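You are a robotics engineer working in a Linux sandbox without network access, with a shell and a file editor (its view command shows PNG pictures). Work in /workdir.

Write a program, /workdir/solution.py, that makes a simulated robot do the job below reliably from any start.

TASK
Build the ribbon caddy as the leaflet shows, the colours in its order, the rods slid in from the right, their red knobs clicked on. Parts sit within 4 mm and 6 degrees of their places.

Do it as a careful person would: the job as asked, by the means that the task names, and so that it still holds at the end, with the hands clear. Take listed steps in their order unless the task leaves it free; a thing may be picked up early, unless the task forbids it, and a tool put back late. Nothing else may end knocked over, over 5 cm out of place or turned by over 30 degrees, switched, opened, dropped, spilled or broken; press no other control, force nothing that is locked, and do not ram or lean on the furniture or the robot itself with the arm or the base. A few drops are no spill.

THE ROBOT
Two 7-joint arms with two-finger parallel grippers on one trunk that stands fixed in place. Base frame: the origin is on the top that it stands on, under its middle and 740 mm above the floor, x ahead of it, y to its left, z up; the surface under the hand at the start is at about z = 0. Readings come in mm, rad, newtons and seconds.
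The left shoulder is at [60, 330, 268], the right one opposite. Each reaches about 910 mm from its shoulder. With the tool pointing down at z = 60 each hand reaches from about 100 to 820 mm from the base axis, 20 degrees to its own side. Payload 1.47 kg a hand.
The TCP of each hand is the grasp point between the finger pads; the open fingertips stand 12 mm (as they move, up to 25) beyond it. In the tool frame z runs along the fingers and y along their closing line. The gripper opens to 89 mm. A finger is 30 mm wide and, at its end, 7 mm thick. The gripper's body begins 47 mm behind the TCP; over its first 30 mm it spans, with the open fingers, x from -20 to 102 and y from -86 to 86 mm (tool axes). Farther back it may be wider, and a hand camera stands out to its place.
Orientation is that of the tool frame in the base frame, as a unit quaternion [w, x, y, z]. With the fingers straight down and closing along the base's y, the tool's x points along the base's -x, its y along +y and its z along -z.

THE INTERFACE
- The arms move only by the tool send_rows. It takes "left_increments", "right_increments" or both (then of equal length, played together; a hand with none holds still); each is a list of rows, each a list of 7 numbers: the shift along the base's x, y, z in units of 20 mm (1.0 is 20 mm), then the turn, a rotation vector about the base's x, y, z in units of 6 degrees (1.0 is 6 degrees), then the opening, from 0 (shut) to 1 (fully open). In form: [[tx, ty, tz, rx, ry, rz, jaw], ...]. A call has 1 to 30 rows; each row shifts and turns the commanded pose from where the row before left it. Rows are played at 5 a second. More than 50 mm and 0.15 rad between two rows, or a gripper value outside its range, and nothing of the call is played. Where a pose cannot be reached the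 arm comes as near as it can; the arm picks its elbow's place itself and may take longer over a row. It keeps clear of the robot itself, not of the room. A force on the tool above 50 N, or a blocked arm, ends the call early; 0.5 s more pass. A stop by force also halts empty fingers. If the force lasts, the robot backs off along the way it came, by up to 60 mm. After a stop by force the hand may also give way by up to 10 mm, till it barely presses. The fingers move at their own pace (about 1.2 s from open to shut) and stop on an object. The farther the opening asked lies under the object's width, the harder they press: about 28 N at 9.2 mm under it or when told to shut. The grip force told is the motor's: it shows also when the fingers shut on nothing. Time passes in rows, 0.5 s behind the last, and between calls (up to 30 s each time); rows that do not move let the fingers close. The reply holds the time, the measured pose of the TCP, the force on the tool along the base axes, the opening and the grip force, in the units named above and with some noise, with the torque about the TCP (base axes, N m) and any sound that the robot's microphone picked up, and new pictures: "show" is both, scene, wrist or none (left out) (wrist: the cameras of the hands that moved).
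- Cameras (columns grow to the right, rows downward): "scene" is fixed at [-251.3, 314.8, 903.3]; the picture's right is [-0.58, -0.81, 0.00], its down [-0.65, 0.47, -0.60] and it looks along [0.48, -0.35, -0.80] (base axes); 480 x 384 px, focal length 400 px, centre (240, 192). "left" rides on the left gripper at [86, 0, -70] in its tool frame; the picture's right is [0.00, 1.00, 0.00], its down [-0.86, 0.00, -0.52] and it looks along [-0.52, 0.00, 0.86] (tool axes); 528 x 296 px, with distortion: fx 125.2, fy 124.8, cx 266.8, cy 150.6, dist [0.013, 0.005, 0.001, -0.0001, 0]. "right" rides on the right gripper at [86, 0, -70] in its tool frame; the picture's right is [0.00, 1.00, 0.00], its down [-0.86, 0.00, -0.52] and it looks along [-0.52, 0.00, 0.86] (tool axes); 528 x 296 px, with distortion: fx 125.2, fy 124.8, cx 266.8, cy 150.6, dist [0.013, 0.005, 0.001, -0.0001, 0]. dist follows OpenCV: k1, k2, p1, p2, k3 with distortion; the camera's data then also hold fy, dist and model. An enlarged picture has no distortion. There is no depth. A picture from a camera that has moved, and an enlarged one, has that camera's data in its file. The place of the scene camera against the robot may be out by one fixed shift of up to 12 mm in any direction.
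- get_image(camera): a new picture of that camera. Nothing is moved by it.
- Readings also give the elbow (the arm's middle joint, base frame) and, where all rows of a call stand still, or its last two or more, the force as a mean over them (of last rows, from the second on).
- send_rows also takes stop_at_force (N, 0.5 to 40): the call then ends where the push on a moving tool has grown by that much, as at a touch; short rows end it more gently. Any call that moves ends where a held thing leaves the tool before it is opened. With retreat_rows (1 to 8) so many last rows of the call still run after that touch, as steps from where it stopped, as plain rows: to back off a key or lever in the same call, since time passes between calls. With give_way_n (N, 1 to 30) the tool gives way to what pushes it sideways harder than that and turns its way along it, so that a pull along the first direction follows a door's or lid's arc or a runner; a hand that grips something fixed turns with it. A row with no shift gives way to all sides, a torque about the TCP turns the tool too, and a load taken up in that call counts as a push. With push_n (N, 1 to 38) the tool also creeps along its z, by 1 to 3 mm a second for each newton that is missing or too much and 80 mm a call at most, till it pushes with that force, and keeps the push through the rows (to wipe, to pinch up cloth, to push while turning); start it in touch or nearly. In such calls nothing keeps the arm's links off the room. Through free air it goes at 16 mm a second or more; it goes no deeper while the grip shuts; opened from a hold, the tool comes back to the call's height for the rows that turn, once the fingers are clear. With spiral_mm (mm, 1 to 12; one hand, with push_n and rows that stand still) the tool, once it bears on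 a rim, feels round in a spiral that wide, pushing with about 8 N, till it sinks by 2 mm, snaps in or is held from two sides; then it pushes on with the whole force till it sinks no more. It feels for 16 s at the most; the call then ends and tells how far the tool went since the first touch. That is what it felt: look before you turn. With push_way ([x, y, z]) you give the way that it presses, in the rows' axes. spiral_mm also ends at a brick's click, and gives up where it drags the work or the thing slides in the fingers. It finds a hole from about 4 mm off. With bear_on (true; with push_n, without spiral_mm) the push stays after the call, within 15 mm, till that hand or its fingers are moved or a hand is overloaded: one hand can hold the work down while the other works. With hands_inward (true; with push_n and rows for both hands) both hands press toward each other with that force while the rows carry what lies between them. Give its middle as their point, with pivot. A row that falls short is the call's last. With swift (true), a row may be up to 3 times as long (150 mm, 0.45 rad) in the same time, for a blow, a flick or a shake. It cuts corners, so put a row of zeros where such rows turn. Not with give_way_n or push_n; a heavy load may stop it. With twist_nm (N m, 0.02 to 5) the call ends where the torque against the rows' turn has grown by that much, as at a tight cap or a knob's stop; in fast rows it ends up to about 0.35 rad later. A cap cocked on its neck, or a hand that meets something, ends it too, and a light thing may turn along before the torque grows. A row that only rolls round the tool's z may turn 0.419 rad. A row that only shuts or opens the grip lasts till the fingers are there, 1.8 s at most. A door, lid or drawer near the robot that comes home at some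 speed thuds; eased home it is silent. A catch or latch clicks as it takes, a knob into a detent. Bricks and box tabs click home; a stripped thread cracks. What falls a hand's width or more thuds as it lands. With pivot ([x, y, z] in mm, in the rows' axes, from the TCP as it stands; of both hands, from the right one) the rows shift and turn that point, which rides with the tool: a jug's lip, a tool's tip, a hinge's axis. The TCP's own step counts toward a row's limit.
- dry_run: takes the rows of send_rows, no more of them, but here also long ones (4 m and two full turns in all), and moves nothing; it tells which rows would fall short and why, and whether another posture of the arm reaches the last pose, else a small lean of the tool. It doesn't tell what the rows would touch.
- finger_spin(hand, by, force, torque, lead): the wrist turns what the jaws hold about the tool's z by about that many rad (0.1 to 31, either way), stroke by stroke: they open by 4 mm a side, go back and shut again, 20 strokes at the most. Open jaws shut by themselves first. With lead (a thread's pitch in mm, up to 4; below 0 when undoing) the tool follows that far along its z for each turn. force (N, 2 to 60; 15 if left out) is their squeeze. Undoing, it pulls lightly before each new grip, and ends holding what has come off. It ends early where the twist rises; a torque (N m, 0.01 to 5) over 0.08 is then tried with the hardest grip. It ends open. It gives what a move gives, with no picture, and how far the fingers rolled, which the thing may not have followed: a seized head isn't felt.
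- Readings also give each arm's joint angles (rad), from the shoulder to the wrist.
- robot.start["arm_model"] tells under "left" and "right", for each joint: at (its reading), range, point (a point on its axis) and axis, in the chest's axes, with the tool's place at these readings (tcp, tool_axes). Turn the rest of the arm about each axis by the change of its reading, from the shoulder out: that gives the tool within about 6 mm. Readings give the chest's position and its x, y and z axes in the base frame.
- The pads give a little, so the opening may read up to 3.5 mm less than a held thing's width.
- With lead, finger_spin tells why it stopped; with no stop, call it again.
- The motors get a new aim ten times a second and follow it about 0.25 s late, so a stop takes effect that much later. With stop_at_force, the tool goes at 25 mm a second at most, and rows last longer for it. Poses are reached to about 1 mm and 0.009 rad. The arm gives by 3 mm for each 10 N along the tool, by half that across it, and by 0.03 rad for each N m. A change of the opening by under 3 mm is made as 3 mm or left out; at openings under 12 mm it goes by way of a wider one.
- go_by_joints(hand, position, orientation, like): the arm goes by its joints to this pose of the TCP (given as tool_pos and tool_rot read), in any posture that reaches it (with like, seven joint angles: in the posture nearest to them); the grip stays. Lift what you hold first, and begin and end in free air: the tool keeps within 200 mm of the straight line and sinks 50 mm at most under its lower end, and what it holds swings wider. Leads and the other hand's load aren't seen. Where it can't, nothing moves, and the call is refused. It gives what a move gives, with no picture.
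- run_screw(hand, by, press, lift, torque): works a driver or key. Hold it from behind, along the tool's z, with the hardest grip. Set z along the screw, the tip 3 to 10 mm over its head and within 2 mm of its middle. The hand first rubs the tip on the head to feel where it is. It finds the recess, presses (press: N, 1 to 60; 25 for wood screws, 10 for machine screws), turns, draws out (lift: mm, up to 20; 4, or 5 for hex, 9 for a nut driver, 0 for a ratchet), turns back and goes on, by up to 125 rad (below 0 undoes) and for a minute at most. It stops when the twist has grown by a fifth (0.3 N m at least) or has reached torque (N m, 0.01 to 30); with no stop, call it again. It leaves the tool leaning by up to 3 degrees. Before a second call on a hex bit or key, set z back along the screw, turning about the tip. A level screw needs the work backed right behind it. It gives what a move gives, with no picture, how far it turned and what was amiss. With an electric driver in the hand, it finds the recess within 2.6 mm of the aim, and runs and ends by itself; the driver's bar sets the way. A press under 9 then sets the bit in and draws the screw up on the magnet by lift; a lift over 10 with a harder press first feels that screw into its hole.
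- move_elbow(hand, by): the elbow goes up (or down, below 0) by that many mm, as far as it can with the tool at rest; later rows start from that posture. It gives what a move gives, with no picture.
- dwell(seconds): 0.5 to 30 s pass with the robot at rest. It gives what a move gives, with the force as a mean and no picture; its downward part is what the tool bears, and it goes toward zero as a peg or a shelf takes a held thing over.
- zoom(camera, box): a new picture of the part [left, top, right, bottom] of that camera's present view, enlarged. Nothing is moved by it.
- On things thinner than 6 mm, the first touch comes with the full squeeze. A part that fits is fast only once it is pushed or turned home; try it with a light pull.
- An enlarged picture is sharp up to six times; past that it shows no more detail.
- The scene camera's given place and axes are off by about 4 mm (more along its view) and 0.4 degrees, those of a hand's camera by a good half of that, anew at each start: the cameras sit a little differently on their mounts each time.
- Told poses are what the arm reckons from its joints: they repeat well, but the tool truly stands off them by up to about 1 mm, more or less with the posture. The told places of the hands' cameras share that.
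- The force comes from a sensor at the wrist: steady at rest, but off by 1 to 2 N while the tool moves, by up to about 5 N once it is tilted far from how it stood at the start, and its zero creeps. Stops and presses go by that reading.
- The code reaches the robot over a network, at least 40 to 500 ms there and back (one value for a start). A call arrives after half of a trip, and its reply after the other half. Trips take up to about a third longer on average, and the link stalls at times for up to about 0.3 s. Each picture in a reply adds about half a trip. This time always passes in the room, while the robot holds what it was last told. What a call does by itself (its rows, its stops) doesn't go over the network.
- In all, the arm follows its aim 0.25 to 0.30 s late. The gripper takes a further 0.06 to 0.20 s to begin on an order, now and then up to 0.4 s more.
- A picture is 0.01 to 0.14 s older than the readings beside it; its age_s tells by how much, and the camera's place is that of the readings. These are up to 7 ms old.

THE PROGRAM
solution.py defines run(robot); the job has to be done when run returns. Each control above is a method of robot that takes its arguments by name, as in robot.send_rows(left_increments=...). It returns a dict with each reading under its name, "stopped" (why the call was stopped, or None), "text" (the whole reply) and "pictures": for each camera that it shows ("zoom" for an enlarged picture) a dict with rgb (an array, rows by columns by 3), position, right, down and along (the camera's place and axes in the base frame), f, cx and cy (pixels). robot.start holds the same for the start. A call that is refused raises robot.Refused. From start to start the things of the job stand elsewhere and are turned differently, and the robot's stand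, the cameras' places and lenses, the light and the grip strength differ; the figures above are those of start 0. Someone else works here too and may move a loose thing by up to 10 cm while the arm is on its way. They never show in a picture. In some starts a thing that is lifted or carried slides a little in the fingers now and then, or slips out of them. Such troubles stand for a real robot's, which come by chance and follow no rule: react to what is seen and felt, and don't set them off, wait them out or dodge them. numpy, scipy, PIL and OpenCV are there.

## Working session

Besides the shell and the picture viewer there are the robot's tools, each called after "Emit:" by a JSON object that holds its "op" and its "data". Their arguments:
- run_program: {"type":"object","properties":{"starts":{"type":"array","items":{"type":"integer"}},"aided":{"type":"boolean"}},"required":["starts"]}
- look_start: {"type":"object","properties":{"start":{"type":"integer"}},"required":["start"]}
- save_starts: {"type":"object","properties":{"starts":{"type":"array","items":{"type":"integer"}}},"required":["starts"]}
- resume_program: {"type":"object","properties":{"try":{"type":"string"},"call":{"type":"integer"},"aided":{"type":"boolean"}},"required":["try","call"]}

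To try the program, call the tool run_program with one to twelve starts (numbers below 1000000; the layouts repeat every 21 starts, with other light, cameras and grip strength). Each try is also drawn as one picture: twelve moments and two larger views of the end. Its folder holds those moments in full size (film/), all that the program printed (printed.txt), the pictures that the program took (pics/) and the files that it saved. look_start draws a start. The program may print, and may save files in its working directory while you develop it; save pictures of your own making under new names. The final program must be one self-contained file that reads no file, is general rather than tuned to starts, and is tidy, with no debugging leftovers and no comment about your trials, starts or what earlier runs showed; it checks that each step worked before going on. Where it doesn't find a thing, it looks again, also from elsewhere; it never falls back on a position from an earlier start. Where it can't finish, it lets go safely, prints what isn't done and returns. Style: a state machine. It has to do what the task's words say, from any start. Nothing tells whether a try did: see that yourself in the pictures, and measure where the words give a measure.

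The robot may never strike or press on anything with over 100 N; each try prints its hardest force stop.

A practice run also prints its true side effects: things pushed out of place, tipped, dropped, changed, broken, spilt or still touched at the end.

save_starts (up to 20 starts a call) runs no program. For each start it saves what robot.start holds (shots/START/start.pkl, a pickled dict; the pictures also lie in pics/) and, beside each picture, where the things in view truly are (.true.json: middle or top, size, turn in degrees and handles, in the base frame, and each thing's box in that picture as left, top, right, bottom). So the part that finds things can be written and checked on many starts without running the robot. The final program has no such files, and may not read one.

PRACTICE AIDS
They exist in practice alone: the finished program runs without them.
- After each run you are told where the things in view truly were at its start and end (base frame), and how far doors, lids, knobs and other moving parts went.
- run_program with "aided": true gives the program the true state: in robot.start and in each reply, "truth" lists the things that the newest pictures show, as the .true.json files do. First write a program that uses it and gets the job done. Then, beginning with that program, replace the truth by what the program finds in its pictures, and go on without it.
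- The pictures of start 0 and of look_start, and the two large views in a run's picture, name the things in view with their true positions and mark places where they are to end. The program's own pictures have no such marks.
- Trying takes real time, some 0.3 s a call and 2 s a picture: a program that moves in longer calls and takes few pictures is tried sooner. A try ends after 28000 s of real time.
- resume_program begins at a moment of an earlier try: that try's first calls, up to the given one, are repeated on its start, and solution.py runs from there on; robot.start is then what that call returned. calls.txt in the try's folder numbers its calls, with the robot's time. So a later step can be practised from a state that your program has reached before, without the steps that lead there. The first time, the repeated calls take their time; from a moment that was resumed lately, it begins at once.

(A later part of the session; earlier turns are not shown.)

```bash
cd /workdir && cat src/80_job.py
```

```text
# ---------------------------------------------------------------------------
# The job, as a state machine
# ---------------------------------------------------------------------------

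class State(enum.Enum):
    """Each state is carried out by the method of Job with its name, which gives the next state."""

    SURVEY = enum.auto()
    CALIBRATE = enum.auto()
    FIND_PARTS = enum.auto()
    CHOOSE = enum.auto()
    CHOOSE_SITE = enum.auto()
    APPROACH = enum.auto()
    GRASP = enum.auto()
    CARRY = enum.auto()
    SET_DOWN = enum.auto()
    HAND_OVER = enum.auto()
    ALIGN = enum.auto()
    LOWER = enum.auto()
    SLIDE_ROD = enum.auto()
    PUSH_ROD = enum.auto()
    FIT_KNOB = enum.auto()
    CLICK_KNOB = enum.auto()
    VERIFY = enum.auto()
    REVIEW = enum.auto()
    INSPECT = enum.auto()
    RECOVER = enum.auto()
    FINISH = enum.auto()
    DONE = enum.auto()


class Job:
    PATIENCE, PATIENCE_IN_ALL = 8, 40  # setbacks over one part, and over the whole job
    TOLERANCE = 3.5, 5.5  # mm, degrees

    def __init__(self, robot):
        self.room = Room(robot)
        self.eyes, self.planner = Eyes(self.room), Planner(self.room)
        self.base = Part(BASES, "oak")
        self.seats = leaflet_seats(self.base)
        self.parts = [Part(seat.kind, seat.colour) for seat in self.seats]
        self.room.things += [self.base, *self.parts, *(part.holder for part in self.parts)]
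        self.is_calibrated = self.knows_table = self.base_is_set = False
        self.plan = self.setback = None
        self.setbacks = self.setbacks_in_all = 0

    def step(self, state):
        try:
            return getattr(self, state.name.lower())()
        except Setback as setback:
            print(f"{state.name}: {setback}")
            self.setback = setback
            self.knows_table &= not isinstance(setback, Lost)
            return State.RECOVER

    def open_seats(self):
        return [seat for seat in self.seats if all(part.seat is not seat for part in self.parts)]

    def candidates(self, seat):
        """The loose parts that suit the seat, nearest first."""
        parts = [part for part in self.parts if (part.kind, part.colour) == (seat.kind, seat.colour) and not part.seat]
        return sorted(parts, key=lambda part: (not seat.has_entered(part), distance(part.pose, seat.pose)))

    def is_threaded(self, part):
        """Whether the part is a rod in the caddy or is held by one, so that it cannot be lifted out."""
        if part.seat and part.kind in (PANELS, REELS):
            return any(rod.kind is RODS and self.is_threaded(rod) and part.gap(moved_balls(rod.pose, ROD.balls)) < 0
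                       for rod in self.parts)
        return part.pose is not None and any(seat.kind is part.kind and seat.has_entered(part) for seat in self.seats)

    def is_weary(self, beyond=0):
        return self.setbacks > self.PATIENCE + beyond or self.setbacks_in_all > self.PATIENCE_IN_ALL + beyond

    # -- Taking stock ---------------------------------------------------------

    def survey(self):
        """Picture the table and find the base on it."""
        eyes, base = self.eyes, self.base
        eyes.survey()
        if not self.room.furniture:
            eyes.find_furniture()
        chart = eyes.chart(eyes.views)
        if base not in self.room.loads() and not eyes.is_still_there(base, chart):
            if not eyes.find(base, chart, base.pose):
                raise Lost(base, "was not found")
            base.pose = max((base.pose @ half for half in HALF_TURNS), key=lambda pose: pose[0, 1])
            self.base_is_set = any(part.seat for part in self.parts)
        return State.FIND_PARTS if self.is_calibrated else State.CALIBRATE

    def calibrate(self):
        self.eyes.calibrate(self.base)
        self.is_calibrated = True
        return State.FIND_PARTS

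    def find_parts(self):
        """Find each part that is not, or no longer, where it was believed to be."""
        chart = self.eyes.chart(self.eyes.views)
        free = [part for part in self.parts if part not in self.room.loads() and not self.is_threaded(part)]
        doubted = self.setback and self.setback.doubted
        missing = {part: part.pose for part in free if part is doubted or not self.eyes.is_still_there(part, chart)}
        for part in missing:
            part.pose = None
        for part in sorted(missing, key=lambda part: (part.colour == "black", part.kind is KNOBS)):
            self.eyes.find(part, chart, missing[part])
        for part in missing:
            if part.pose is None:
                raise Lost(part, "was not found")
        self.knows_table = True
        return State.CHOOSE

    # -- Deciding -------------------------------------------------------------

    def choose(self):
        """Plan the next step of the leaflet."""
        planner, seats = self.planner, self.open_seats()
        self.plan = None
        for arm in self.room.arms:
            if arm.load:
                grip_anew = (self.setbacks % (2 if arm.load.kind is KNOBS else 3) == 0 or self.is_weary()
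                             or arm.load not in self.candidates(seats[0]))
                self.plan = (not grip_anew and planner.onward(arm, seats[0])) or planner.put_down(arm)
                if not self.plan:
                    raise Setback(f"there is no place to put the {arm.load.name}")
                return State.CARRY
        if not seats:
            return State.INSPECT
        if self.is_weary():
            return State.FINISH
        if not self.base_is_set:
            return State.CHOOSE_SITE
        seat, parts = seats[0], self.candidates(seats[0])
        if seat.has_entered(parts[0]):
            return State.PUSH_ROD if seat.kind is RODS else State.CLICK_KNOB
        self.plan = planner.first_move(parts, seat)
        if max(seat.misfit(parts[0])) < 6 and (self.setbacks % 2 or not self.plan):
            return State.REVIEW
        if not self.plan:
            raise Lost(parts[0], "cannot be gripped as it lies")
        return State.APPROACH

    def choose_site(self):
        """Plan to stand the base with its label towards the robot, unless it stands well as it is."""
        planner, base, options = self.planner, self.base, []
        self.eyes.read_label(base)
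        for site in planner.sites(base):
            plan = None if site.pose is base.pose else planner.plan(base, site)
            if plan or site.pose is base.pose:
                options.append((self.rehearse(site), plan))
                if not options[-1][0]:
                    break
        if not options:
            raise Lost(base, "cannot be turned to face the robot")
        self.plan = min(options, key=lambda option: option[0])[1]
        self.base_is_set = not self.plan
        return State.APPROACH if self.plan else State.CHOOSE

    def rehearse(self, site):
        """How many steps would be left undone with the base at this site, as tried in thought."""
        present, self.base.pose = self.base.pose, site.pose
        for seat in self.seats:
            plan = self.planner.first_move(self.candidates(seat), seat)
            if not plan:
                break
            plan.part.seat = seat
        undone, self.base.pose = len(self.open_seats()), present
        for part in self.parts:
            part.seat = None
        return undone

    # -- Fetching a part ------------------------------------------------------

    def approach(self):
        """Go over the part and see that it is still there."""
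        plan, arm, part = self.plan, self.plan.arm, self.plan.part
        self.room.travel(arm, plan.pick_postures[0], plan.pick_postures)
        arm.set_opening(plan.grip.opening)
        self.eyes.confirm(part, arm, 7)
        arm.move(between(plan.hover(), plan.grasp(), 0.5))
        view = self.eyes.confirm(part, arm, 3)
        if part.kind is KNOBS:
            self.eyes.tell_ends(part, view)
        return State.GRASP

    def grasp(self):
        plan, arm, part = self.plan, self.plan.arm, self.plan.part
        hover = plan.hover()
        if arm.feel(plan.grasp(), 8, 25) > 2.5:
            raise Lost(part, "could not be reached by the fingers")
        self.eyes.confirm(part, arm, 2)
        arm.set_opening(0)
        if abs(arm.width - plan.grip.width + 1) > 3:
            raise Lost(part, "was not gripped")
        arm.take(part, plan.grip, plan.first_turn)
        arm.move(part.kind.lift @ arm.pose, 40)
        arm.move(hover)
        return State.CARRY if plan.put_postures else State.CHOOSE

    def carry(self):
        plan = self.plan
        self.room.travel(plan.arm, plan.put_postures[0], plan.put_postures)
        return {Spot: State.SET_DOWN, Meeting: State.HAND_OVER, Seat: State.ALIGN}[type(plan.goal)]

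    def set_down(self):
        """Put the load on the table."""
        plan, arm, part = self.plan, self.plan.arm, self.plan.part
        arm.move(plan.tool(45))
        if arm.feel(plan.tool(-12), 11 if part is self.base else 5, 15) > 12 + 20:
            raise Lost(part, "met something above the table")
        arm.let_go(plan.goal.pose)
        self.eyes.confirm(part, arm, 7)
        self.base_is_set = True
        return State.CHOOSE

    def hand_over(self):
        """Bring the other hand before the load that is held out, and see how that lies in the fingers."""
        self.plan = plan = self.plan.goal.taking
        arm, part = plan.arm, plan.part
        self.room.drive(arm, self.room.route(arm, plan.pick_postures[0]))
        arm.set_opening(plan.grip.opening)
        arm.move(between(plan.hover(), plan.grasp(), 0.5))
        self.eyes.follow_slide(arm.other, [hand.look(part.corners()) for hand in self.room.arms])
        part.in_hand = inverse(arm.other.pose) @ part.pose
        return State.GRASP

    # -- Putting it in --------------------------------------------------------

    def align(self):
        """Bring the load before its seat, and measure where the two truly are."""
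        plan, arm, part, base, eyes = self.plan, self.plan.arm, self.plan.part, self.base, self.eyes
        entry = plan.tool(plan.goal.run + 8 * (part.kind in (PANELS, REELS)))
        watcher = arm if part.kind is REELS else eyes.watch(plan, entry)
        eyes.confirm(base, watcher, 7)
        if arm.feel(entry, 6, 25) > 3:
            raise Lost(part, "met something on the way to its seat")
        views = eyes.pictures(arm, part, base, part.kind in (REELS, KNOBS))
        if watcher is not arm:
            views += eyes.pictures(watcher, part, base, part.kind in (RODS, KNOBS))
        if part.kind is RODS:  # the hand that holds a rod does not see its tip
            views += eyes.pictures(eyes.watch(plan, entry, views[-1:]), part, base, True)
        believed = part.pose
        eyes.follow_slide(arm, views)
        if not eyes.measure(part, base, slide_doubt(part, 4.0), views):
            raise Setback(f"the {part.name} is not seen clearly before its seat")
        part.in_hand = inverse(arm.pose) @ part.pose
        if distance(believed, part.pose) > 4.5 or angle_between(believed, part.pose) > 4:
            raise Setback(f"the {part.name} has slid in the fingers")
        return {RODS: State.SLIDE_ROD, KNOBS: State.FIT_KNOB}.get(part.kind, State.LOWER)

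    def lower(self):
        """Lower a panel, reel or bar into its seat."""
        plan, arm, part, seat = self.plan, self.plan.arm, self.plan.part, self.plan.goal
        if part.kind is BARS:
            self.pass_reels()
        else:
            arm.settle(plan.tool(min(seat.run - 8, 21)))
        if not self.sinks_to(-4):
            arm.search(seat.way)
            if not self.sinks_to(-4):
                raise Setback(f"the {part.name} stopped {seat.shortfall(part):.0f} mm short")
        arm.let_go(seat.pose)
        return State.REVIEW if part.kind is BARS else State.VERIFY  # the hand over a bar sees only one end of it

    def pass_reels(self):
        """Take the finger behind a bar down midway between two reels, where it just fits; then line the bar up."""
        plan, arm, seat = self.plan, self.plan.arm, self.plan.goal
        off_middle = place(seat.pose @ plan.last_turn @ plan.grip.pose) - place(plan.tool(0))
        aside = seat.pose[:3, 0] * (off_middle @ seat.pose[:3, 0])
        arm.settle(shift(aside) @ plan.tool(21))
        self.sinks_to(10.5)
        arm.feel(shift(-aside) @ arm.pose, 5, 12)

    def sinks_to(self, short):
        """Press the load gently towards this shortfall, and again after each touch as long as it gets on.

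        Tells whether it is home.
        """
        arm, seat, before = self.plan.arm, self.plan.goal, np.inf
        while max(short, 0) + 2.5 < seat.shortfall(arm.load) < before - 1:
            before = seat.shortfall(arm.load)
            arm.feel(shift((before - short) * seat.way) @ arm.pose, 5, 12)
        return seat.shortfall(arm.load) <= 2.5

    def slide_rod(self):
        """Lead a rod in until the caddy bears it."""
        plan, arm, rod, seat = self.plan, self.plan.arm, self.plan.part, self.plan.goal
        arm.settle(plan.dipped(252))
        arm.thread([plan.dipped(back) for back in np.linspace(252, 85, 8)], 4)
        short = seat.shortfall(rod)
        if short > 125:
            arm.thread([plan.dipped(back) for back in np.linspace(short, seat.run, 6)], 15)
            raise Setback(f"the rod stopped {short:.0f} mm short")
        arm.let_go(shift(-short * seat.way) @ seat.pose)
        return State.PUSH_ROD

    def push_rod(self):
        """Push the rod home with the shut fingers: loose, it finds its own way through the last holes."""
        seat = self.open_seats()[0]
        rod = self.candidates(seat)[0]
        pushes = (push for arm in self.room.arms[::-1] for push in self.planner.pushes(rod, seat, arm))
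        self.plan = push = next(pushes, None)
        arm = self.get_behind(push)
        arm.thread([between(arm.pose, push.home, share) for share in np.linspace(0, 1, 4)], 4)
        short = (place(push.home) - place(arm.pose)) @ seat.way
        rod.pose = shift(-short * seat.way) @ seat.pose
        arm.withdraw(-seat.way)
        if short > 3:
            raise Setback(f"the rod stopped {short:.0f} mm short")
        return State.VERIFY

    def fit_knob(self):
        """Stick a knob on the tip of its rod, with the other hand behind the rod's head."""
        plan, arm, knob, seat = self.plan, self.plan.arm, self.plan.part, self.plan.goal
        backing = self.planner.backing(self.rod_of(seat), plan, plan.put_postures[1:])
        backer = self.get_behind(backing)
        backer.feel(shift(-1.5 * seat.way) @ backing.home, 4, 12)
        high = shift(0, 0, 0.4)  # the rod can give upwards, but not downwards
        arm.settle(high @ plan.tool(20))
        arm.clicked = False
        arm.feel(high @ plan.tool(0), 10, 10)
        short = seat.shortfall(knob)
        arm.ease(-seat.way)
        backer.withdraw(seat.way)
        if short > 8:
            arm.move(plan.tool(seat.run), 30)
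            raise Setback("the knob missed the rod")
        arm.let_go(shift(-short * seat.way) @ seat.pose)
        return State.CLICK_KNOB

    def click_knob(self):
        """Press knob and rod together between the shut fingers of both hands, which push harder than a grip holds."""
        seat = self.open_seats()[0]
        knob = self.candidates(seat)[0]
        self.plan, backing = self.planner.pinch(knob, seat, self.rod_of(seat))
        self.room.travel(self.plan.arm, self.plan.postures[0])
        backer, arm = self.get_behind(backing), self.get_behind(self.plan)
        backer.feel(shift(-1.5 * seat.way) @ backing.home, 4, 12)
        arm.press_against_other(seat.way, 32)
        arm.withdraw(-seat.way)
        backer.withdraw(seat.way)
        if not arm.clicked:
            raise Setback("the knob did not click")
        knob.pose = seat.pose
        return State.VERIFY

    def rod_of(self, knob_seat):
        return next(part for part in self.parts if part.kind is RODS and part.seat.point[1] == knob_seat.point[1])

    def get_behind(self, push):
        """Bring the shut fingers to where the push begins; gives their arm."""
        if not push:
            raise Setback("no hand can get behind the rod")
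        self.room.travel(push.arm, push.postures[0], push.postures)
        push.arm.set_opening(0)
        if push.arm.feel(push.behind, 5, 25) > 2.5:
            raise Setback(f"the fingers did not get behind the {push.part.name}")
        return push.arm

    # -- Checking -------------------------------------------------------------

    def sits_well(self, part, seat, views):
        part.pose = seat.pose
        seen = self.eyes.measure(part, self.base, level_doubt(part, 2.0, 1.5, 2.0), views)
        return seen and all(np.less(seat.misfit(part), self.TOLERANCE))

    def verify(self):
        """See from the hand that put it there that the part sits in its seat."""
        arm, part, seat = self.plan.arm, self.plan.part, self.plan.goal
        views = [arm.look(self.base.corners(), 1.05)]
        views.append(arm.look(part.corners(), 1.2, views[0].offset))
        if not self.sits_well(part, seat, views):
            return State.REVIEW
        part.seat, self.setbacks = seat, 0
        return State.CHOOSE

    def review(self):
        """Look from two more sides at a part that may or may not sit in its seat."""
        eyes, base, seat = self.eyes, self.base, self.open_seats()[0]
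        part = self.candidates(seat)[0]
        views = eyes.close_views(apply(seat.pose, part.shape.middle), 180)
        best_fit(base, level_doubt(base), nearby(base.pose, 12), views, eyes.in_sight(), 7)
        if not self.sits_well(part, seat, views):
            raise Lost(part, "does not sit in its seat")
        part.seat, self.setbacks = seat, 0
        return State.CHOOSE

    def inspect(self):
        """Look the finished caddy over from both its ends."""
        self.plan, views = None, []
        for end in (0, 180):
            azimuths = [(heading(self.base.pose[:3, 0]) + end + off, abs(off)) for off in (0, 25, -25, 50, -50)]
            arm = self.eyes.go_and_see(self.base.corners(), around(azimuths, ((150, 250), (110, 290))))
            views.append(arm.look(np.vstack([part.corners() for part in (self.base, *self.parts)]), 1.05))
        for part in self.parts:
            seat = part.seat
            if not self.sits_well(part, seat, views):
                print(f"The {seat.name} no longer seems to sit well.")
            part.seat = seat
        return State.FINISH

    # -- Setbacks, and the end ------------------------------------------------

    def recover(self):
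        """Get the hands clear, then look again or plan anew."""
        self.setbacks, self.setbacks_in_all = self.setbacks + 1, self.setbacks_in_all + 1
        if self.is_weary(beyond=3):
            return State.FINISH
        if self.plan:
            self.planner.failed[self.plan.choice()] += self.setback.blame
        for arm in self.room.arms:
            arm.get_clear()
        return State.CHOOSE if self.knows_table or self.is_weary() else State.SURVEY

    def finish(self):
        """Leave the hands empty and clear of the work, and tell what is not done."""
        for arm in self.room.arms:
            try:
                if arm.load:
                    arm.feel(shift(0, 0, -arm.load.lowest() - 10) @ arm.pose, 10, 25)
                    arm.let_go(arm.load.pose)
                self.room.travel(arm, arm.parked)
            except Setback as setback:
                print(f"FINISH: {setback}")
        missing = ", ".join(seat.name for seat in self.open_seats())
        print(f"Not done: {missing}." if missing else "The ribbon caddy is built.")
        return State.DONE


def run(robot):
    job, state = Job(robot), State.SURVEY
    while state is not State.DONE:
        state = job.step(state)
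```

```bash
cd /workdir && cat src/60_parts.py src/70_plan.py
```

```text
# ---------------------------------------------------------------------------
# The parts, how they are gripped and where the leaflet puts them
# ---------------------------------------------------------------------------

class Grip:
    """A way to hold a part: the tool's pose in the part's frame, and the openings that go with it."""

    def __init__(self, point, yaw, lean, depth, width, room, penalty=0.0, roll=0.0):
        """The fingertips go depth beyond the point; before and after, the fingers stand room wider than the part."""
        self.pose = tool_down(*point, yaw) @ turn(X, roll) @ turn(Y, lean) @ shift(0, 0, depth - fingertip(width - 2))
        self.width, self.opening, self.penalty = width, width + room, penalty


def corner_depth(reach, lean):
    """How deep a leaning finger goes if its lower corner is to get this far down."""
    return (reach - 15 * abs(np.sin(np.radians(lean)))) / np.cos(np.radians(lean))


def end_grip(way, lean, flip, below, penalty):
    """A grip on a round end that is led along x, either way: the fingers stay behind x = 0 and go below the axis."""
    sine, cosine = np.sin(np.radians(lean)), np.cos(np.radians(lean))
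    point = (-way * (2.5 + 15 * cosine), 0, 15 * sine - below)
    return Grip(point, 180 * flip, lean * way * (-1 if flip else 1), 0, 24, 14, penalty)


class Stance:
    """A way in which a part rests, the height at which it is then best told from above, and what it lies in."""

    def __init__(self, pose, height, holder=None):
        self.pose, self.height, self.holder = pose, height, holder

    def centred(self, shape):
        """The pose that has the shape in this stance with its middle above the origin."""
        return shift(-apply(self.pose, shape.middle) * (1, 1, 0)) @ self.pose


class Kind:
    """What the parts of one sort have in common."""

    def __init__(self, name, shape, grips, turns, stances, way=-Z, run=0.0, leading=None, edge_colour=None):
        """The turns leave a part looking the same. It is laid out in the first of the stances, and may come to the
        others by a fall. It goes into its seat along way, over the length of run, with the leading points first."""
        self.name, self.shape, self.grips, self.turns, self.stances = name, shape, grips, turns, stances
        self.way, self.run, self.leading, self.edge_colour = way, run, leading or [shape.middle], edge_colour
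        self.lift = shift(0, 0, 20 if stances[0].holder else 4)


LEANS = (0, 15, -15, 30, -30, 45, -45)
HALF_TURNS = [np.eye(4), turn(Z, 180)]
ROLLS = [turn(X, angle) for angle in range(0, 360, 15)]

BASES = Kind(
    "base", BASE,
    grips=[Grip((0, row, 34), yaw, 0, 8.5, 53, 9) for row in (-ROW, ROW) for yaw in (0, 180)],
    turns=[np.eye(4)], stances=[Stance(np.eye(4), 22)])
PANELS = Kind(
    "end panel", PANEL,
    grips=[Grip((0, 0, 52), 90, lean, corner_depth(18, lean), 12, 16) for lean in LEANS]
    + [Grip((0, y, 22), yaw, 0, 4.5, 19.5, 10, roll=90) for y in (-93, 93) for yaw in (90, -90)],
    turns=HALF_TURNS, run=24,
    stances=[Stance(shift(0, 0, 6), 68, PANEL_RACK), Stance(np.eye(4), 62), Stance(shift(0, 0, 6) @ turn(Y, 90), 11)])
REELS = Kind(
    "reel", REEL,
    grips=[Grip((0, 0, 0), 0, lean, corner_depth(13, lean), 54, 10) for lean in LEANS]
    + [Grip((side * out, 0, 0), 0, -side * lean, corner_depth(13, lean), 54, 10, 30)
       for side in (1, -1) for lean, out in ((30, 11), (45, 6))]
    + [Grip((0, 0, 0), 90, 0, depth, 22, 8, 30 - 2 * depth) for depth in (0, -10)],
    turns=[half @ roll for half in HALF_TURNS for roll in ROLLS], run=30,
    stances=[Stance(shift(0, 0, 31), 46, TRAY), Stance(shift(0, 0, 27), 42), Stance(shift(0, 0, 11) @ turn(Y, 90), 21)])
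RODS = Kind(
    "rod", ROD,
    grips=[end_grip(-1, lean, flip, below, 13 - below) for lean in (0, 15) for flip in (0, 1) for below in (13, 9)],
    turns=ROLLS, way=-X, run=262, leading=[(-235, 0, 0)], edge_colour="shaded beech",
    stances=[Stance(shift(0, 0, 17), 17, ROD_RACK), Stance(shift(0, 0, 12) @ turn(Y, -1.7), 8.5)])
KNOBS = Kind(
    "knob", KNOB,
    grips=[end_grip(1, lean, flip, below, penalty) for flip in (0, 1)
           for lean, below, penalty in ((30, 19, 0), (45, 21, 0), (60, 22, 0), (90, 15, 0), (0, 9, 20), (-30, 4, 40))]
    + [Grip((-11, 0, 0), yaw, lean, corner_depth(9, lean), 22, 10, 50) for yaw in (90, -90) for lean in (0, 30, -30)],
    turns=ROLLS, way=X, run=36, edge_colour="rosy",
    stances=[Stance(turn(Y, 90), 13), Stance(shift(0, 0, 12), 14), Stance(shift(0, 0, 22) @ turn(Y, -90), 19)])
BARS = Kind(
    "slotted bar", BAR,
    grips=[Grip((x, 0, 24), 0, lean, corner_depth(depth + abs(lean) / 8, lean), 10, room, penalty + 2 * abs(lean))
           for leans, depth, room, penalty in (((0,), 15, 14, 0), (LEANS, 10, 14, 5), (LEANS, 10, 5, 60))
           for lean in leans for x in (-19, 19)]
    + [Grip((x, 0, 12), yaw, 0, 3.5, 24, 10, roll=90) for x in (-75, 75) for yaw in (0, 180)],
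    turns=HALF_TURNS, run=45, leading=[(-128, 0, 12), (128, 0, 12)], edge_colour="glossy walnut",
    stances=[Stance(np.eye(4), 20), Stance(shift(0, 0, 5) @ turn(X, 90), 9)])


class Part(Thing):
    """A part of the caddy. Its pose is None while it is not known, and follows the base while it has a seat."""

    def __init__(self, kind, colour, pose=None):
        super().__init__(f"{colour} {kind.name}" if kind is REELS else kind.name, kind.shape, colour, pose)
        self.kind, self.edge_colour = kind, kind.edge_colour or colour
        self.in_hand = self.grip = None
        self.holder = Thing("holder", kind.stances[0].holder)

    @property
    def pose(self):
        return self.seat.pose @ self.lean.pose if self.seat else self.loose_pose

    @pose.setter
    def pose(self, pose):
        self.seat, self.loose_pose, self.lean = None, pose, Offset(Offset.LEAN)

    @property
    def carrier(self):
        return self.seat.base if self.seat and self.kind is PANELS else None

    def is_long(self):
        """A picture tells well how a long part is turned, but less well whether it has moved along its length."""
        return self.shape.radius > 50


class Spot:
    """A place to put a part down on the table."""

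    def __init__(self, pose):
        self.pose, self.way, self.run = pose, -Z, 15.0


class Meeting(Spot):
    """A place in the air where one hand holds a part out, with the other hand's plan for taking it."""

    taking = None


class Seat:
    """A place in the caddy for a part of this kind and colour."""

    def __init__(self, name, kind, colour, base, point):
        self.name, self.kind, self.colour, self.base, self.point = name, kind, colour, base, point
        self.run = kind.run

    @property
    def pose(self):
        return self.base.pose @ shift(self.point)

    @property
    def way(self):
        return self.base.pose[:3, :3] @ self.kind.way

    def shortfall(self, part):
        """How far the part has yet to go along the way in."""
        return float((place(self.pose) - place(part.pose)) @ self.way)

    def misfit(self, part, back=0.0):
        """By how many mm and degrees the part is off its place, or off the place that far back on the way in."""
        pose = shift(-back * self.way) @ self.pose
        axes = 1 if len(self.kind.turns) > 2 else 3
        cosine = np.abs(np.diag(pose[:3, :3].T @ part.pose[:3, :3]))[:axes].min()
        points = BARS.leading if self.kind is BARS else [part.shape.middle]
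        return cdist(apply(part.pose, points), apply(pose, points)).min(1).max(), np.degrees(np.arccos(min(cosine, 1)))

    def has_entered(self, part):
        """Whether a rod or knob is so far in that it only needs pushing."""
        back = self.shortfall(part)
        return self.kind in (RODS, KNOBS) and -6 < back < self.run / 2 and self.misfit(part, back)[0] < 6


def leaflet_seats(base):
    """The seats in the order of the leaflet's steps, seen from the side of the base with the red label."""
    rows = (("back", 1, ("blue", "purple", "pink", "white", "black")),
            ("front", -1, ("red", "orange", "yellow", "green", "teal")))
    seats = [Seat(f"{end} panel", PANELS, "cream", base, (x, 0, 12)) for end, x in (("left", -109), ("right", 109))]
    seats += [Seat(f"{colour} reel", REELS, colour, base, (38 * k - 76, side * ROW, 51))
              for _, side, colours in rows for k, colour in enumerate(colours)]
    seats += [Seat(f"{row} rod", RODS, "beech", base, (115, side * ROW, 52.5)) for row, side, _ in rows]
    seats += [Seat(f"{row} knob", KNOBS, "red", base, (-115, side * ROW, 52.5)) for row, side, _ in rows]
    return seats + [Seat(f"{row} bar", BARS, "walnut", base, (0, side * 80, 28)) for row, side, _ in rows]


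# ---------------------------------------------------------------------------
# Planning: which hand takes a part, by which grip, and where it can be put
# ---------------------------------------------------------------------------

class Plan:
    """One hand's move of one part: the grip, as turned at either end, and the postures on the way in there."""

    def __init__(self, part, goal, arm, grip, turns, postures):
        self.part, self.goal, self.arm, self.grip = part, goal, arm, grip
        self.first_turn, self.last_turn = (part.kind.turns[k] for k in turns)
        self.pick_postures, self.put_postures = postures
        self.choices = (part, arm, grip, turns[0]), (goal, arm, grip, turns[1])

    def choice(self):
        """The choice that is to blame if the plan fails now."""
        return self.choices[self.arm.load is self.part]

    def grasp(self):
        return self.part.pose @ self.first_turn @ self.grip.pose

    def hover(self):
        high, low = (place(self.arm.kinematics.tool_pose(self.pick_postures[k])) for k in (0, -1))
        return shift(high - low) @ self.grasp()

    def tool(self, back):
        """The tool's pose that has the held part this far short of its goal."""
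        return shift(-back * self.goal.way) @ self.goal.pose @ self.last_turn @ inverse(self.part.in_hand)

    def dipped(self, back):
        """The same for a rod, with its tip low: one that rubs the top of a reel's bore drags the reel askew."""
        hole = self.goal.pose @ shift(-6, 0)
        dip = np.degrees(2.3 / max(239 - back, 90))
        return hole @ turn(Y, -dip) @ inverse(hole) @ self.tool(back)


class Push:
    """How a hand's shut fingers come behind a rod or knob and push it towards its seat."""

    def __init__(self, part, seat, arm, attitude):
        self.part, self.goal, self.arm, self.attitude, self.postures = part, seat, arm, attitude, None
        lean, roll, flip = attitude
        way = seat.way
        tool = turn(Z, heading(way)) @ turn(X, roll) @ turn(Y, -lean) @ tool_down(0, 0, 0, 180 * flip)
        side = -1 if flip else 1
        corner, spot = apply(tool, [(15 * side, 0, fingertip(0)), (12 * side, 0, fingertip(0) - 5)])
        end = min(apply(seat.pose, part.shape.corners * X), key=way.dot)
        self.home = shift(end - spot + way * ((spot - corner) @ way)) @ tool
        self.behind = shift(-(max(seat.shortfall(part), 0) + 10) * way) @ self.home
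        self.hover = hover_over(self.behind, 80)

    def choice(self):
        return self.part, self.arm, self.attitude


class Holds:
    """The ways in which these arms may hold a part at one pose. Each is tried out once, when it is first asked for."""

    MOST_SLANT = 66.0

    def __init__(self, part, pose, arms, try_out):
        self.pose, self.arms, self.try_out, self.tried = pose, arms, try_out, {}
        self.tools = {grip: {k: pose @ one @ grip.pose for k, one in enumerate(part.kind.turns)
                             if slant(pose @ one @ grip.pose) < self.MOST_SLANT} for grip in part.kind.grips}

    def costs(self, arm, grip):
        """For each turn of the part, how awkward the grip is; those known to fail are left out."""
        stretch = abs(np.linalg.norm((place(self.pose) - arm.kinematics.shoulder)[:2]) - 380) / 20
        return [(stretch + slant(tool), k) for k, tool in self.tools[grip].items()
                if self.tried.get((arm, grip, k), True)]

    def postures(self, arm, grip, k):
        if (arm, grip, k) not in self.tried:
            self.tried[arm, grip, k] = self.try_out(arm, grip, self.tools[grip][k])
        return self.tried[arm, grip, k]

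    def exist(self):
        options = [(cost, arm, grip, k)
                   for grip in self.tools for arm in self.arms for cost, k in self.costs(arm, grip)]
        return any(self.postures(*option[1:]) for option in sorted(options, key=lambda option: option[0]))


class Planner:
    def __init__(self, room):
        self.room = room
        self.failed = collections.Counter()

    def pick_postures(self, part, arm, grip, tool):
        for backwards in (0.5, 2.0) if slant(tool) > 20 else (0.5,):
            hover = hover_over(tool, max(CARRY_HEIGHT - part.lowest(), 60), backwards)
            poses = [between(hover, tool, share) for share in (0, 0.5, 0.8, 1)]
            is_tight = grip.opening <= grip.width + 5 and part.lowest() > 20  # a bar beside the reels
            fits = all(self.room.hand_fits(pose, grip.opening, [part], is_tight) for pose in poses[::-1])
            postures = fits and self.room.reach(arm, [*poses[:2], part.kind.lift @ tool, tool], grip.opening)
            if postures:
                return postures
        return None

    def put_postures(self, part, goal, arm, grip, tool):
        entry = shift(-goal.run * goal.way) @ tool
        lowest = apply(shift(-goal.run * goal.way) @ goal.pose, part.shape.corners)[:, 2].min()
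        poses = [shift(0, 0, max(CARRY_HEIGHT + 8 - lowest, 0)) @ entry]
        poses += [between(entry, tool, share) for share in np.linspace(0, 1, 2 + int(goal.run / 70))]
        fits = all(self.room.hand_fits(pose, grip.width + 5, [part], part.kind is BARS) for pose in poses[::-1])
        return self.room.reach(arm, poses, grip.width + 5) if fits else None

    def strain(self, arm, postures, width):
        """A cost for postures that are near a limit, hold the elbow out or leave little room."""
        joints, slack = postures[-1], min(self.room.own_slack(arm, joints, width) for joints in postures)
        return (10 * abs(joints[2]) + 30 * max(abs(joints[6]) - 2.4, 0) + 60 * max(joints[3] - 2.9, 0)
                + 8 * max(11 - slack, 0))

    def picks(self, part):
        return Holds(part, part.pose, self.room.arms, functools.partial(self.pick_postures, part))

    def puts(self, part, goal):
        """A knob goes on by the left hand, since the right one has to hold the rod against it."""
        arms = [self.room.left] if isinstance(goal, Seat) and goal.kind is KNOBS else self.room.arms
        return Holds(part, goal.pose, arms, functools.partial(self.put_postures, part, goal))

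    def plan(self, part, goal, picks=None, puts=None):
        """The easiest plan that takes the part to the goal in one grip, or None."""
        picks, puts = picks or self.picks(part), puts or self.puts(part, goal)
        options = [(grip.penalty + first_cost + 1.2 * last_cost + self.failed[part, arm, grip, first]
                    + self.failed[goal, arm, grip, last], arm, grip, first, last)
                   for grip in part.kind.grips for arm in puts.arms
                   for (first_cost, first), (last_cost, last) in itertools.product(picks.costs(arm, grip),
                                                                                   puts.costs(arm, grip))]
        best, least = None, np.inf
        for cost, arm, grip, first, last in sorted(options, key=lambda option: option[0]):
            if cost < least and puts.postures(arm, grip, last) and picks.postures(arm, grip, first):
                postures = picks.postures(arm, grip, first), puts.postures(arm, grip, last)
                cost += sum(self.strain(arm, end, grip.opening) for end in postures)
                cost += 2 * abs(postures[0][-1][6] - postures[1][-1][6])
                if cost < least:
                    best, least = Plan(part, goal, arm, grip, (first, last), postures), cost
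        return best

    def onward(self, arm, goal):
        """A plan that takes the arm's load to the goal as it is held now, or None."""
        part = arm.load
        tools = [goal.pose @ one @ inverse(part.in_hand) for one in part.kind.turns]
        for k in np.argsort([slant(tool) + angle_between(tool, arm.pose) / 4 + self.failed[goal, arm, part.grip, k]
                             for k, tool in enumerate(tools)]):
            postures = slant(tools[k]) < Holds.MOST_SLANT and self.put_postures(part, goal, arm, part.grip, tools[k])
            if postures:
                return Plan(part, goal, arm, part.grip, (k, k), (None, postures))
        return None

    def pushes(self, part, seat, arm):
        """The ways, easiest first, in which this arm can push a rod or knob home."""
        def cost(attitude):
            return attitude[0] + 1.2 * abs(attitude[1]) + self.failed[part, arm, attitude]

        for attitude in sorted(itertools.product((0, 15, 30, 45, 60), LEANS, (1, 0)), key=cost):
            push = Push(part, seat, arm, attitude)
            poses = [push.hover, push.behind, push.home]
            if all(self.room.hand_fits(pose, 0, [part]) for pose in poses):
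                push.postures = self.room.reach(arm, poses, 0)
                if push.postures:
                    yield push

    def backing(self, rod, plan, postures):
        """How the free hand can hold the rod while the plan's arm goes through these postures, or None."""
        backer = plan.arm.other
        return next((push for push in self.pushes(rod, rod.seat, backer)
                     if all(self.room.mutual_slack(backer, own, other) > 0
                            for own in push.postures for other in postures)), None)

    def pinch(self, knob, seat, rod):
        """How the left hand can push the knob while the right one holds its rod: a push for each."""
        for push in self.pushes(knob, seat, self.room.left):
            backing = self.backing(rod, push, push.postures)
            if backing:
                return push, backing
        raise Setback("the hands cannot get at both ends of the rod")

    def free_spots(self, part, poses, gap):
        """Those of the poses at which the part would stand clear of all else, each with the room around it."""
        for pose in poses:
            balls = moved_balls(pose, part.shape.balls)
            if self.room.gap(balls[::12], [part], table=False) > gap:
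                room = self.room.gap(balls, [part], table=False)
                if room > gap:
                    yield pose, room

    def sites(self, base):
        """Where to build, best first: the label towards the robot, within easy reach of both hands."""
        def cost(pose, room):
            x, y, _ = place(pose)
            rod_line = apply(pose, np.linspace((-260, -ROW, 0), (400, -ROW, 0), 30))
            cramp = sum(max(170 - np.linalg.norm((rod_line - arm.kinematics.shoulder)[:, :2], axis=1).min(), 0) ** 2
                        for arm in self.room.arms)
            return (abs(x - 345) / 3 + abs(y - 20) / 8 + abs(wrap(heading(pose[:3, 1]))) + 2 * max(35 - room, 0)
                    + cramp / 10 + 35 * (pose is not base.pose))

        poses = [flat_pose(x, y, yaw) for x in range(215, 400, 10) for y in range(-220, 241, 10)
                 for yaw in (-105, -97, -90, -83, -75, -65)]
        if abs(heading(base.pose[:3, 1])) < 20 and base.lowest() < 10:
            poses.append(base.pose)
        sites = []
        for pose, _ in sorted(self.free_spots(base, poses, 6), key=lambda spot: cost(*spot)):
            if all(distance(pose, site.pose) + 2 * angle_between(pose, site.pose) > 18 for site in sites):
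                sites.append(Spot(pose))
            if len(sites) == 15:
                break
        return sites

    def resting_spots(self, part, stance):
        """Free places on the table for the part in this stance, those that both hands reach easily first."""
        poses = [flat_pose(x, y, yaw) @ stance.centred(part.shape)
                 for x in range(150, 480, 30) for y in range(-400, 401, 30) for yaw in (0, 90)]
        spots = sorted(self.free_spots(part, poses, 30), key=lambda spot: np.linalg.norm(
            apply(spot[0], part.shape.middle) - (380, 100, 0)) - 3 * min(spot[1], 70))
        return [Spot(pose) for pose, _ in spots[:40]]

    def relay(self, part, seat):
        """A plan that puts the part down where one grip can take it on to its seat, or None."""
        present, picks, puts = part.pose, self.picks(part), self.puts(part, seat)
        for stance in part.kind.stances if puts.exist() and picks.exist() else ():
            for spot in [] if stance.holder else self.resting_spots(part, stance):
                part.pose = spot.pose
                onward = self.plan(part, seat, puts=puts)
                part.pose = present
                plan = onward and self.plan(part, spot, picks=picks)
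                if plan:
                    return plan
        return None

    def hand_over(self, part):
        """A plan that lifts a part that has fallen flat and holds it out, half upright, to the other hand; or None."""
        picks, half_upright = self.picks(part), between(np.eye(4), part.kind.stances[-1].pose, 0.5)
        for yaw in range(0, 360, 30) if part.kind in (PANELS, BARS) and picks.exist() else ():
            offer = self.plan(part, Meeting(flat_pose(360, 0, yaw, 160) @ half_upright), picks=picks)
            if offer:
                offer.goal.taking = self.taking(offer)
                if offer.goal.taking:
                    return offer
        return None

    def taking(self, offer):
        """A plan for the other hand to take from its top what is held out as this plan has it, or None."""
        part, arm, room = offer.part, offer.arm.other, self.room
        for grip, (k, one) in itertools.product(part.kind.grips, enumerate(part.kind.turns)):
            tool = offer.goal.pose @ offer.last_turn @ one @ grip.pose
            poses = [tool @ shift(0, 0, -back) for back in (120, 60, 0)]
            postures = slant(grip.pose) < 1 and room.reach(arm, poses, grip.opening)
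            if postures and all(room.mutual_slack(arm, joints, offer.put_postures[-1]) > 0 for joints in postures):
                return Plan(part, offer.goal, arm, grip, (k, k), (postures, None))
        return None

    def first_move(self, parts, seat):
        """A plan that takes one of the parts to the seat, or else to a place on the way there, or None."""
        plans = (make(part, seat) for make in (self.plan, self.relay) for part in parts)
        return next(filter(None, itertools.chain(plans, map(self.hand_over, parts))), None)

    def put_down(self, arm):
        """A plan that puts the arm's load on the table, or None."""
        part = arm.load
        spots = self.sites(part) if part.kind is BASES else (
            spot for stance in part.kind.stances if not stance.holder for spot in self.resting_spots(part, stance))
        return next(filter(None, (self.onward(arm, spot) for spot in spots)), None)
```

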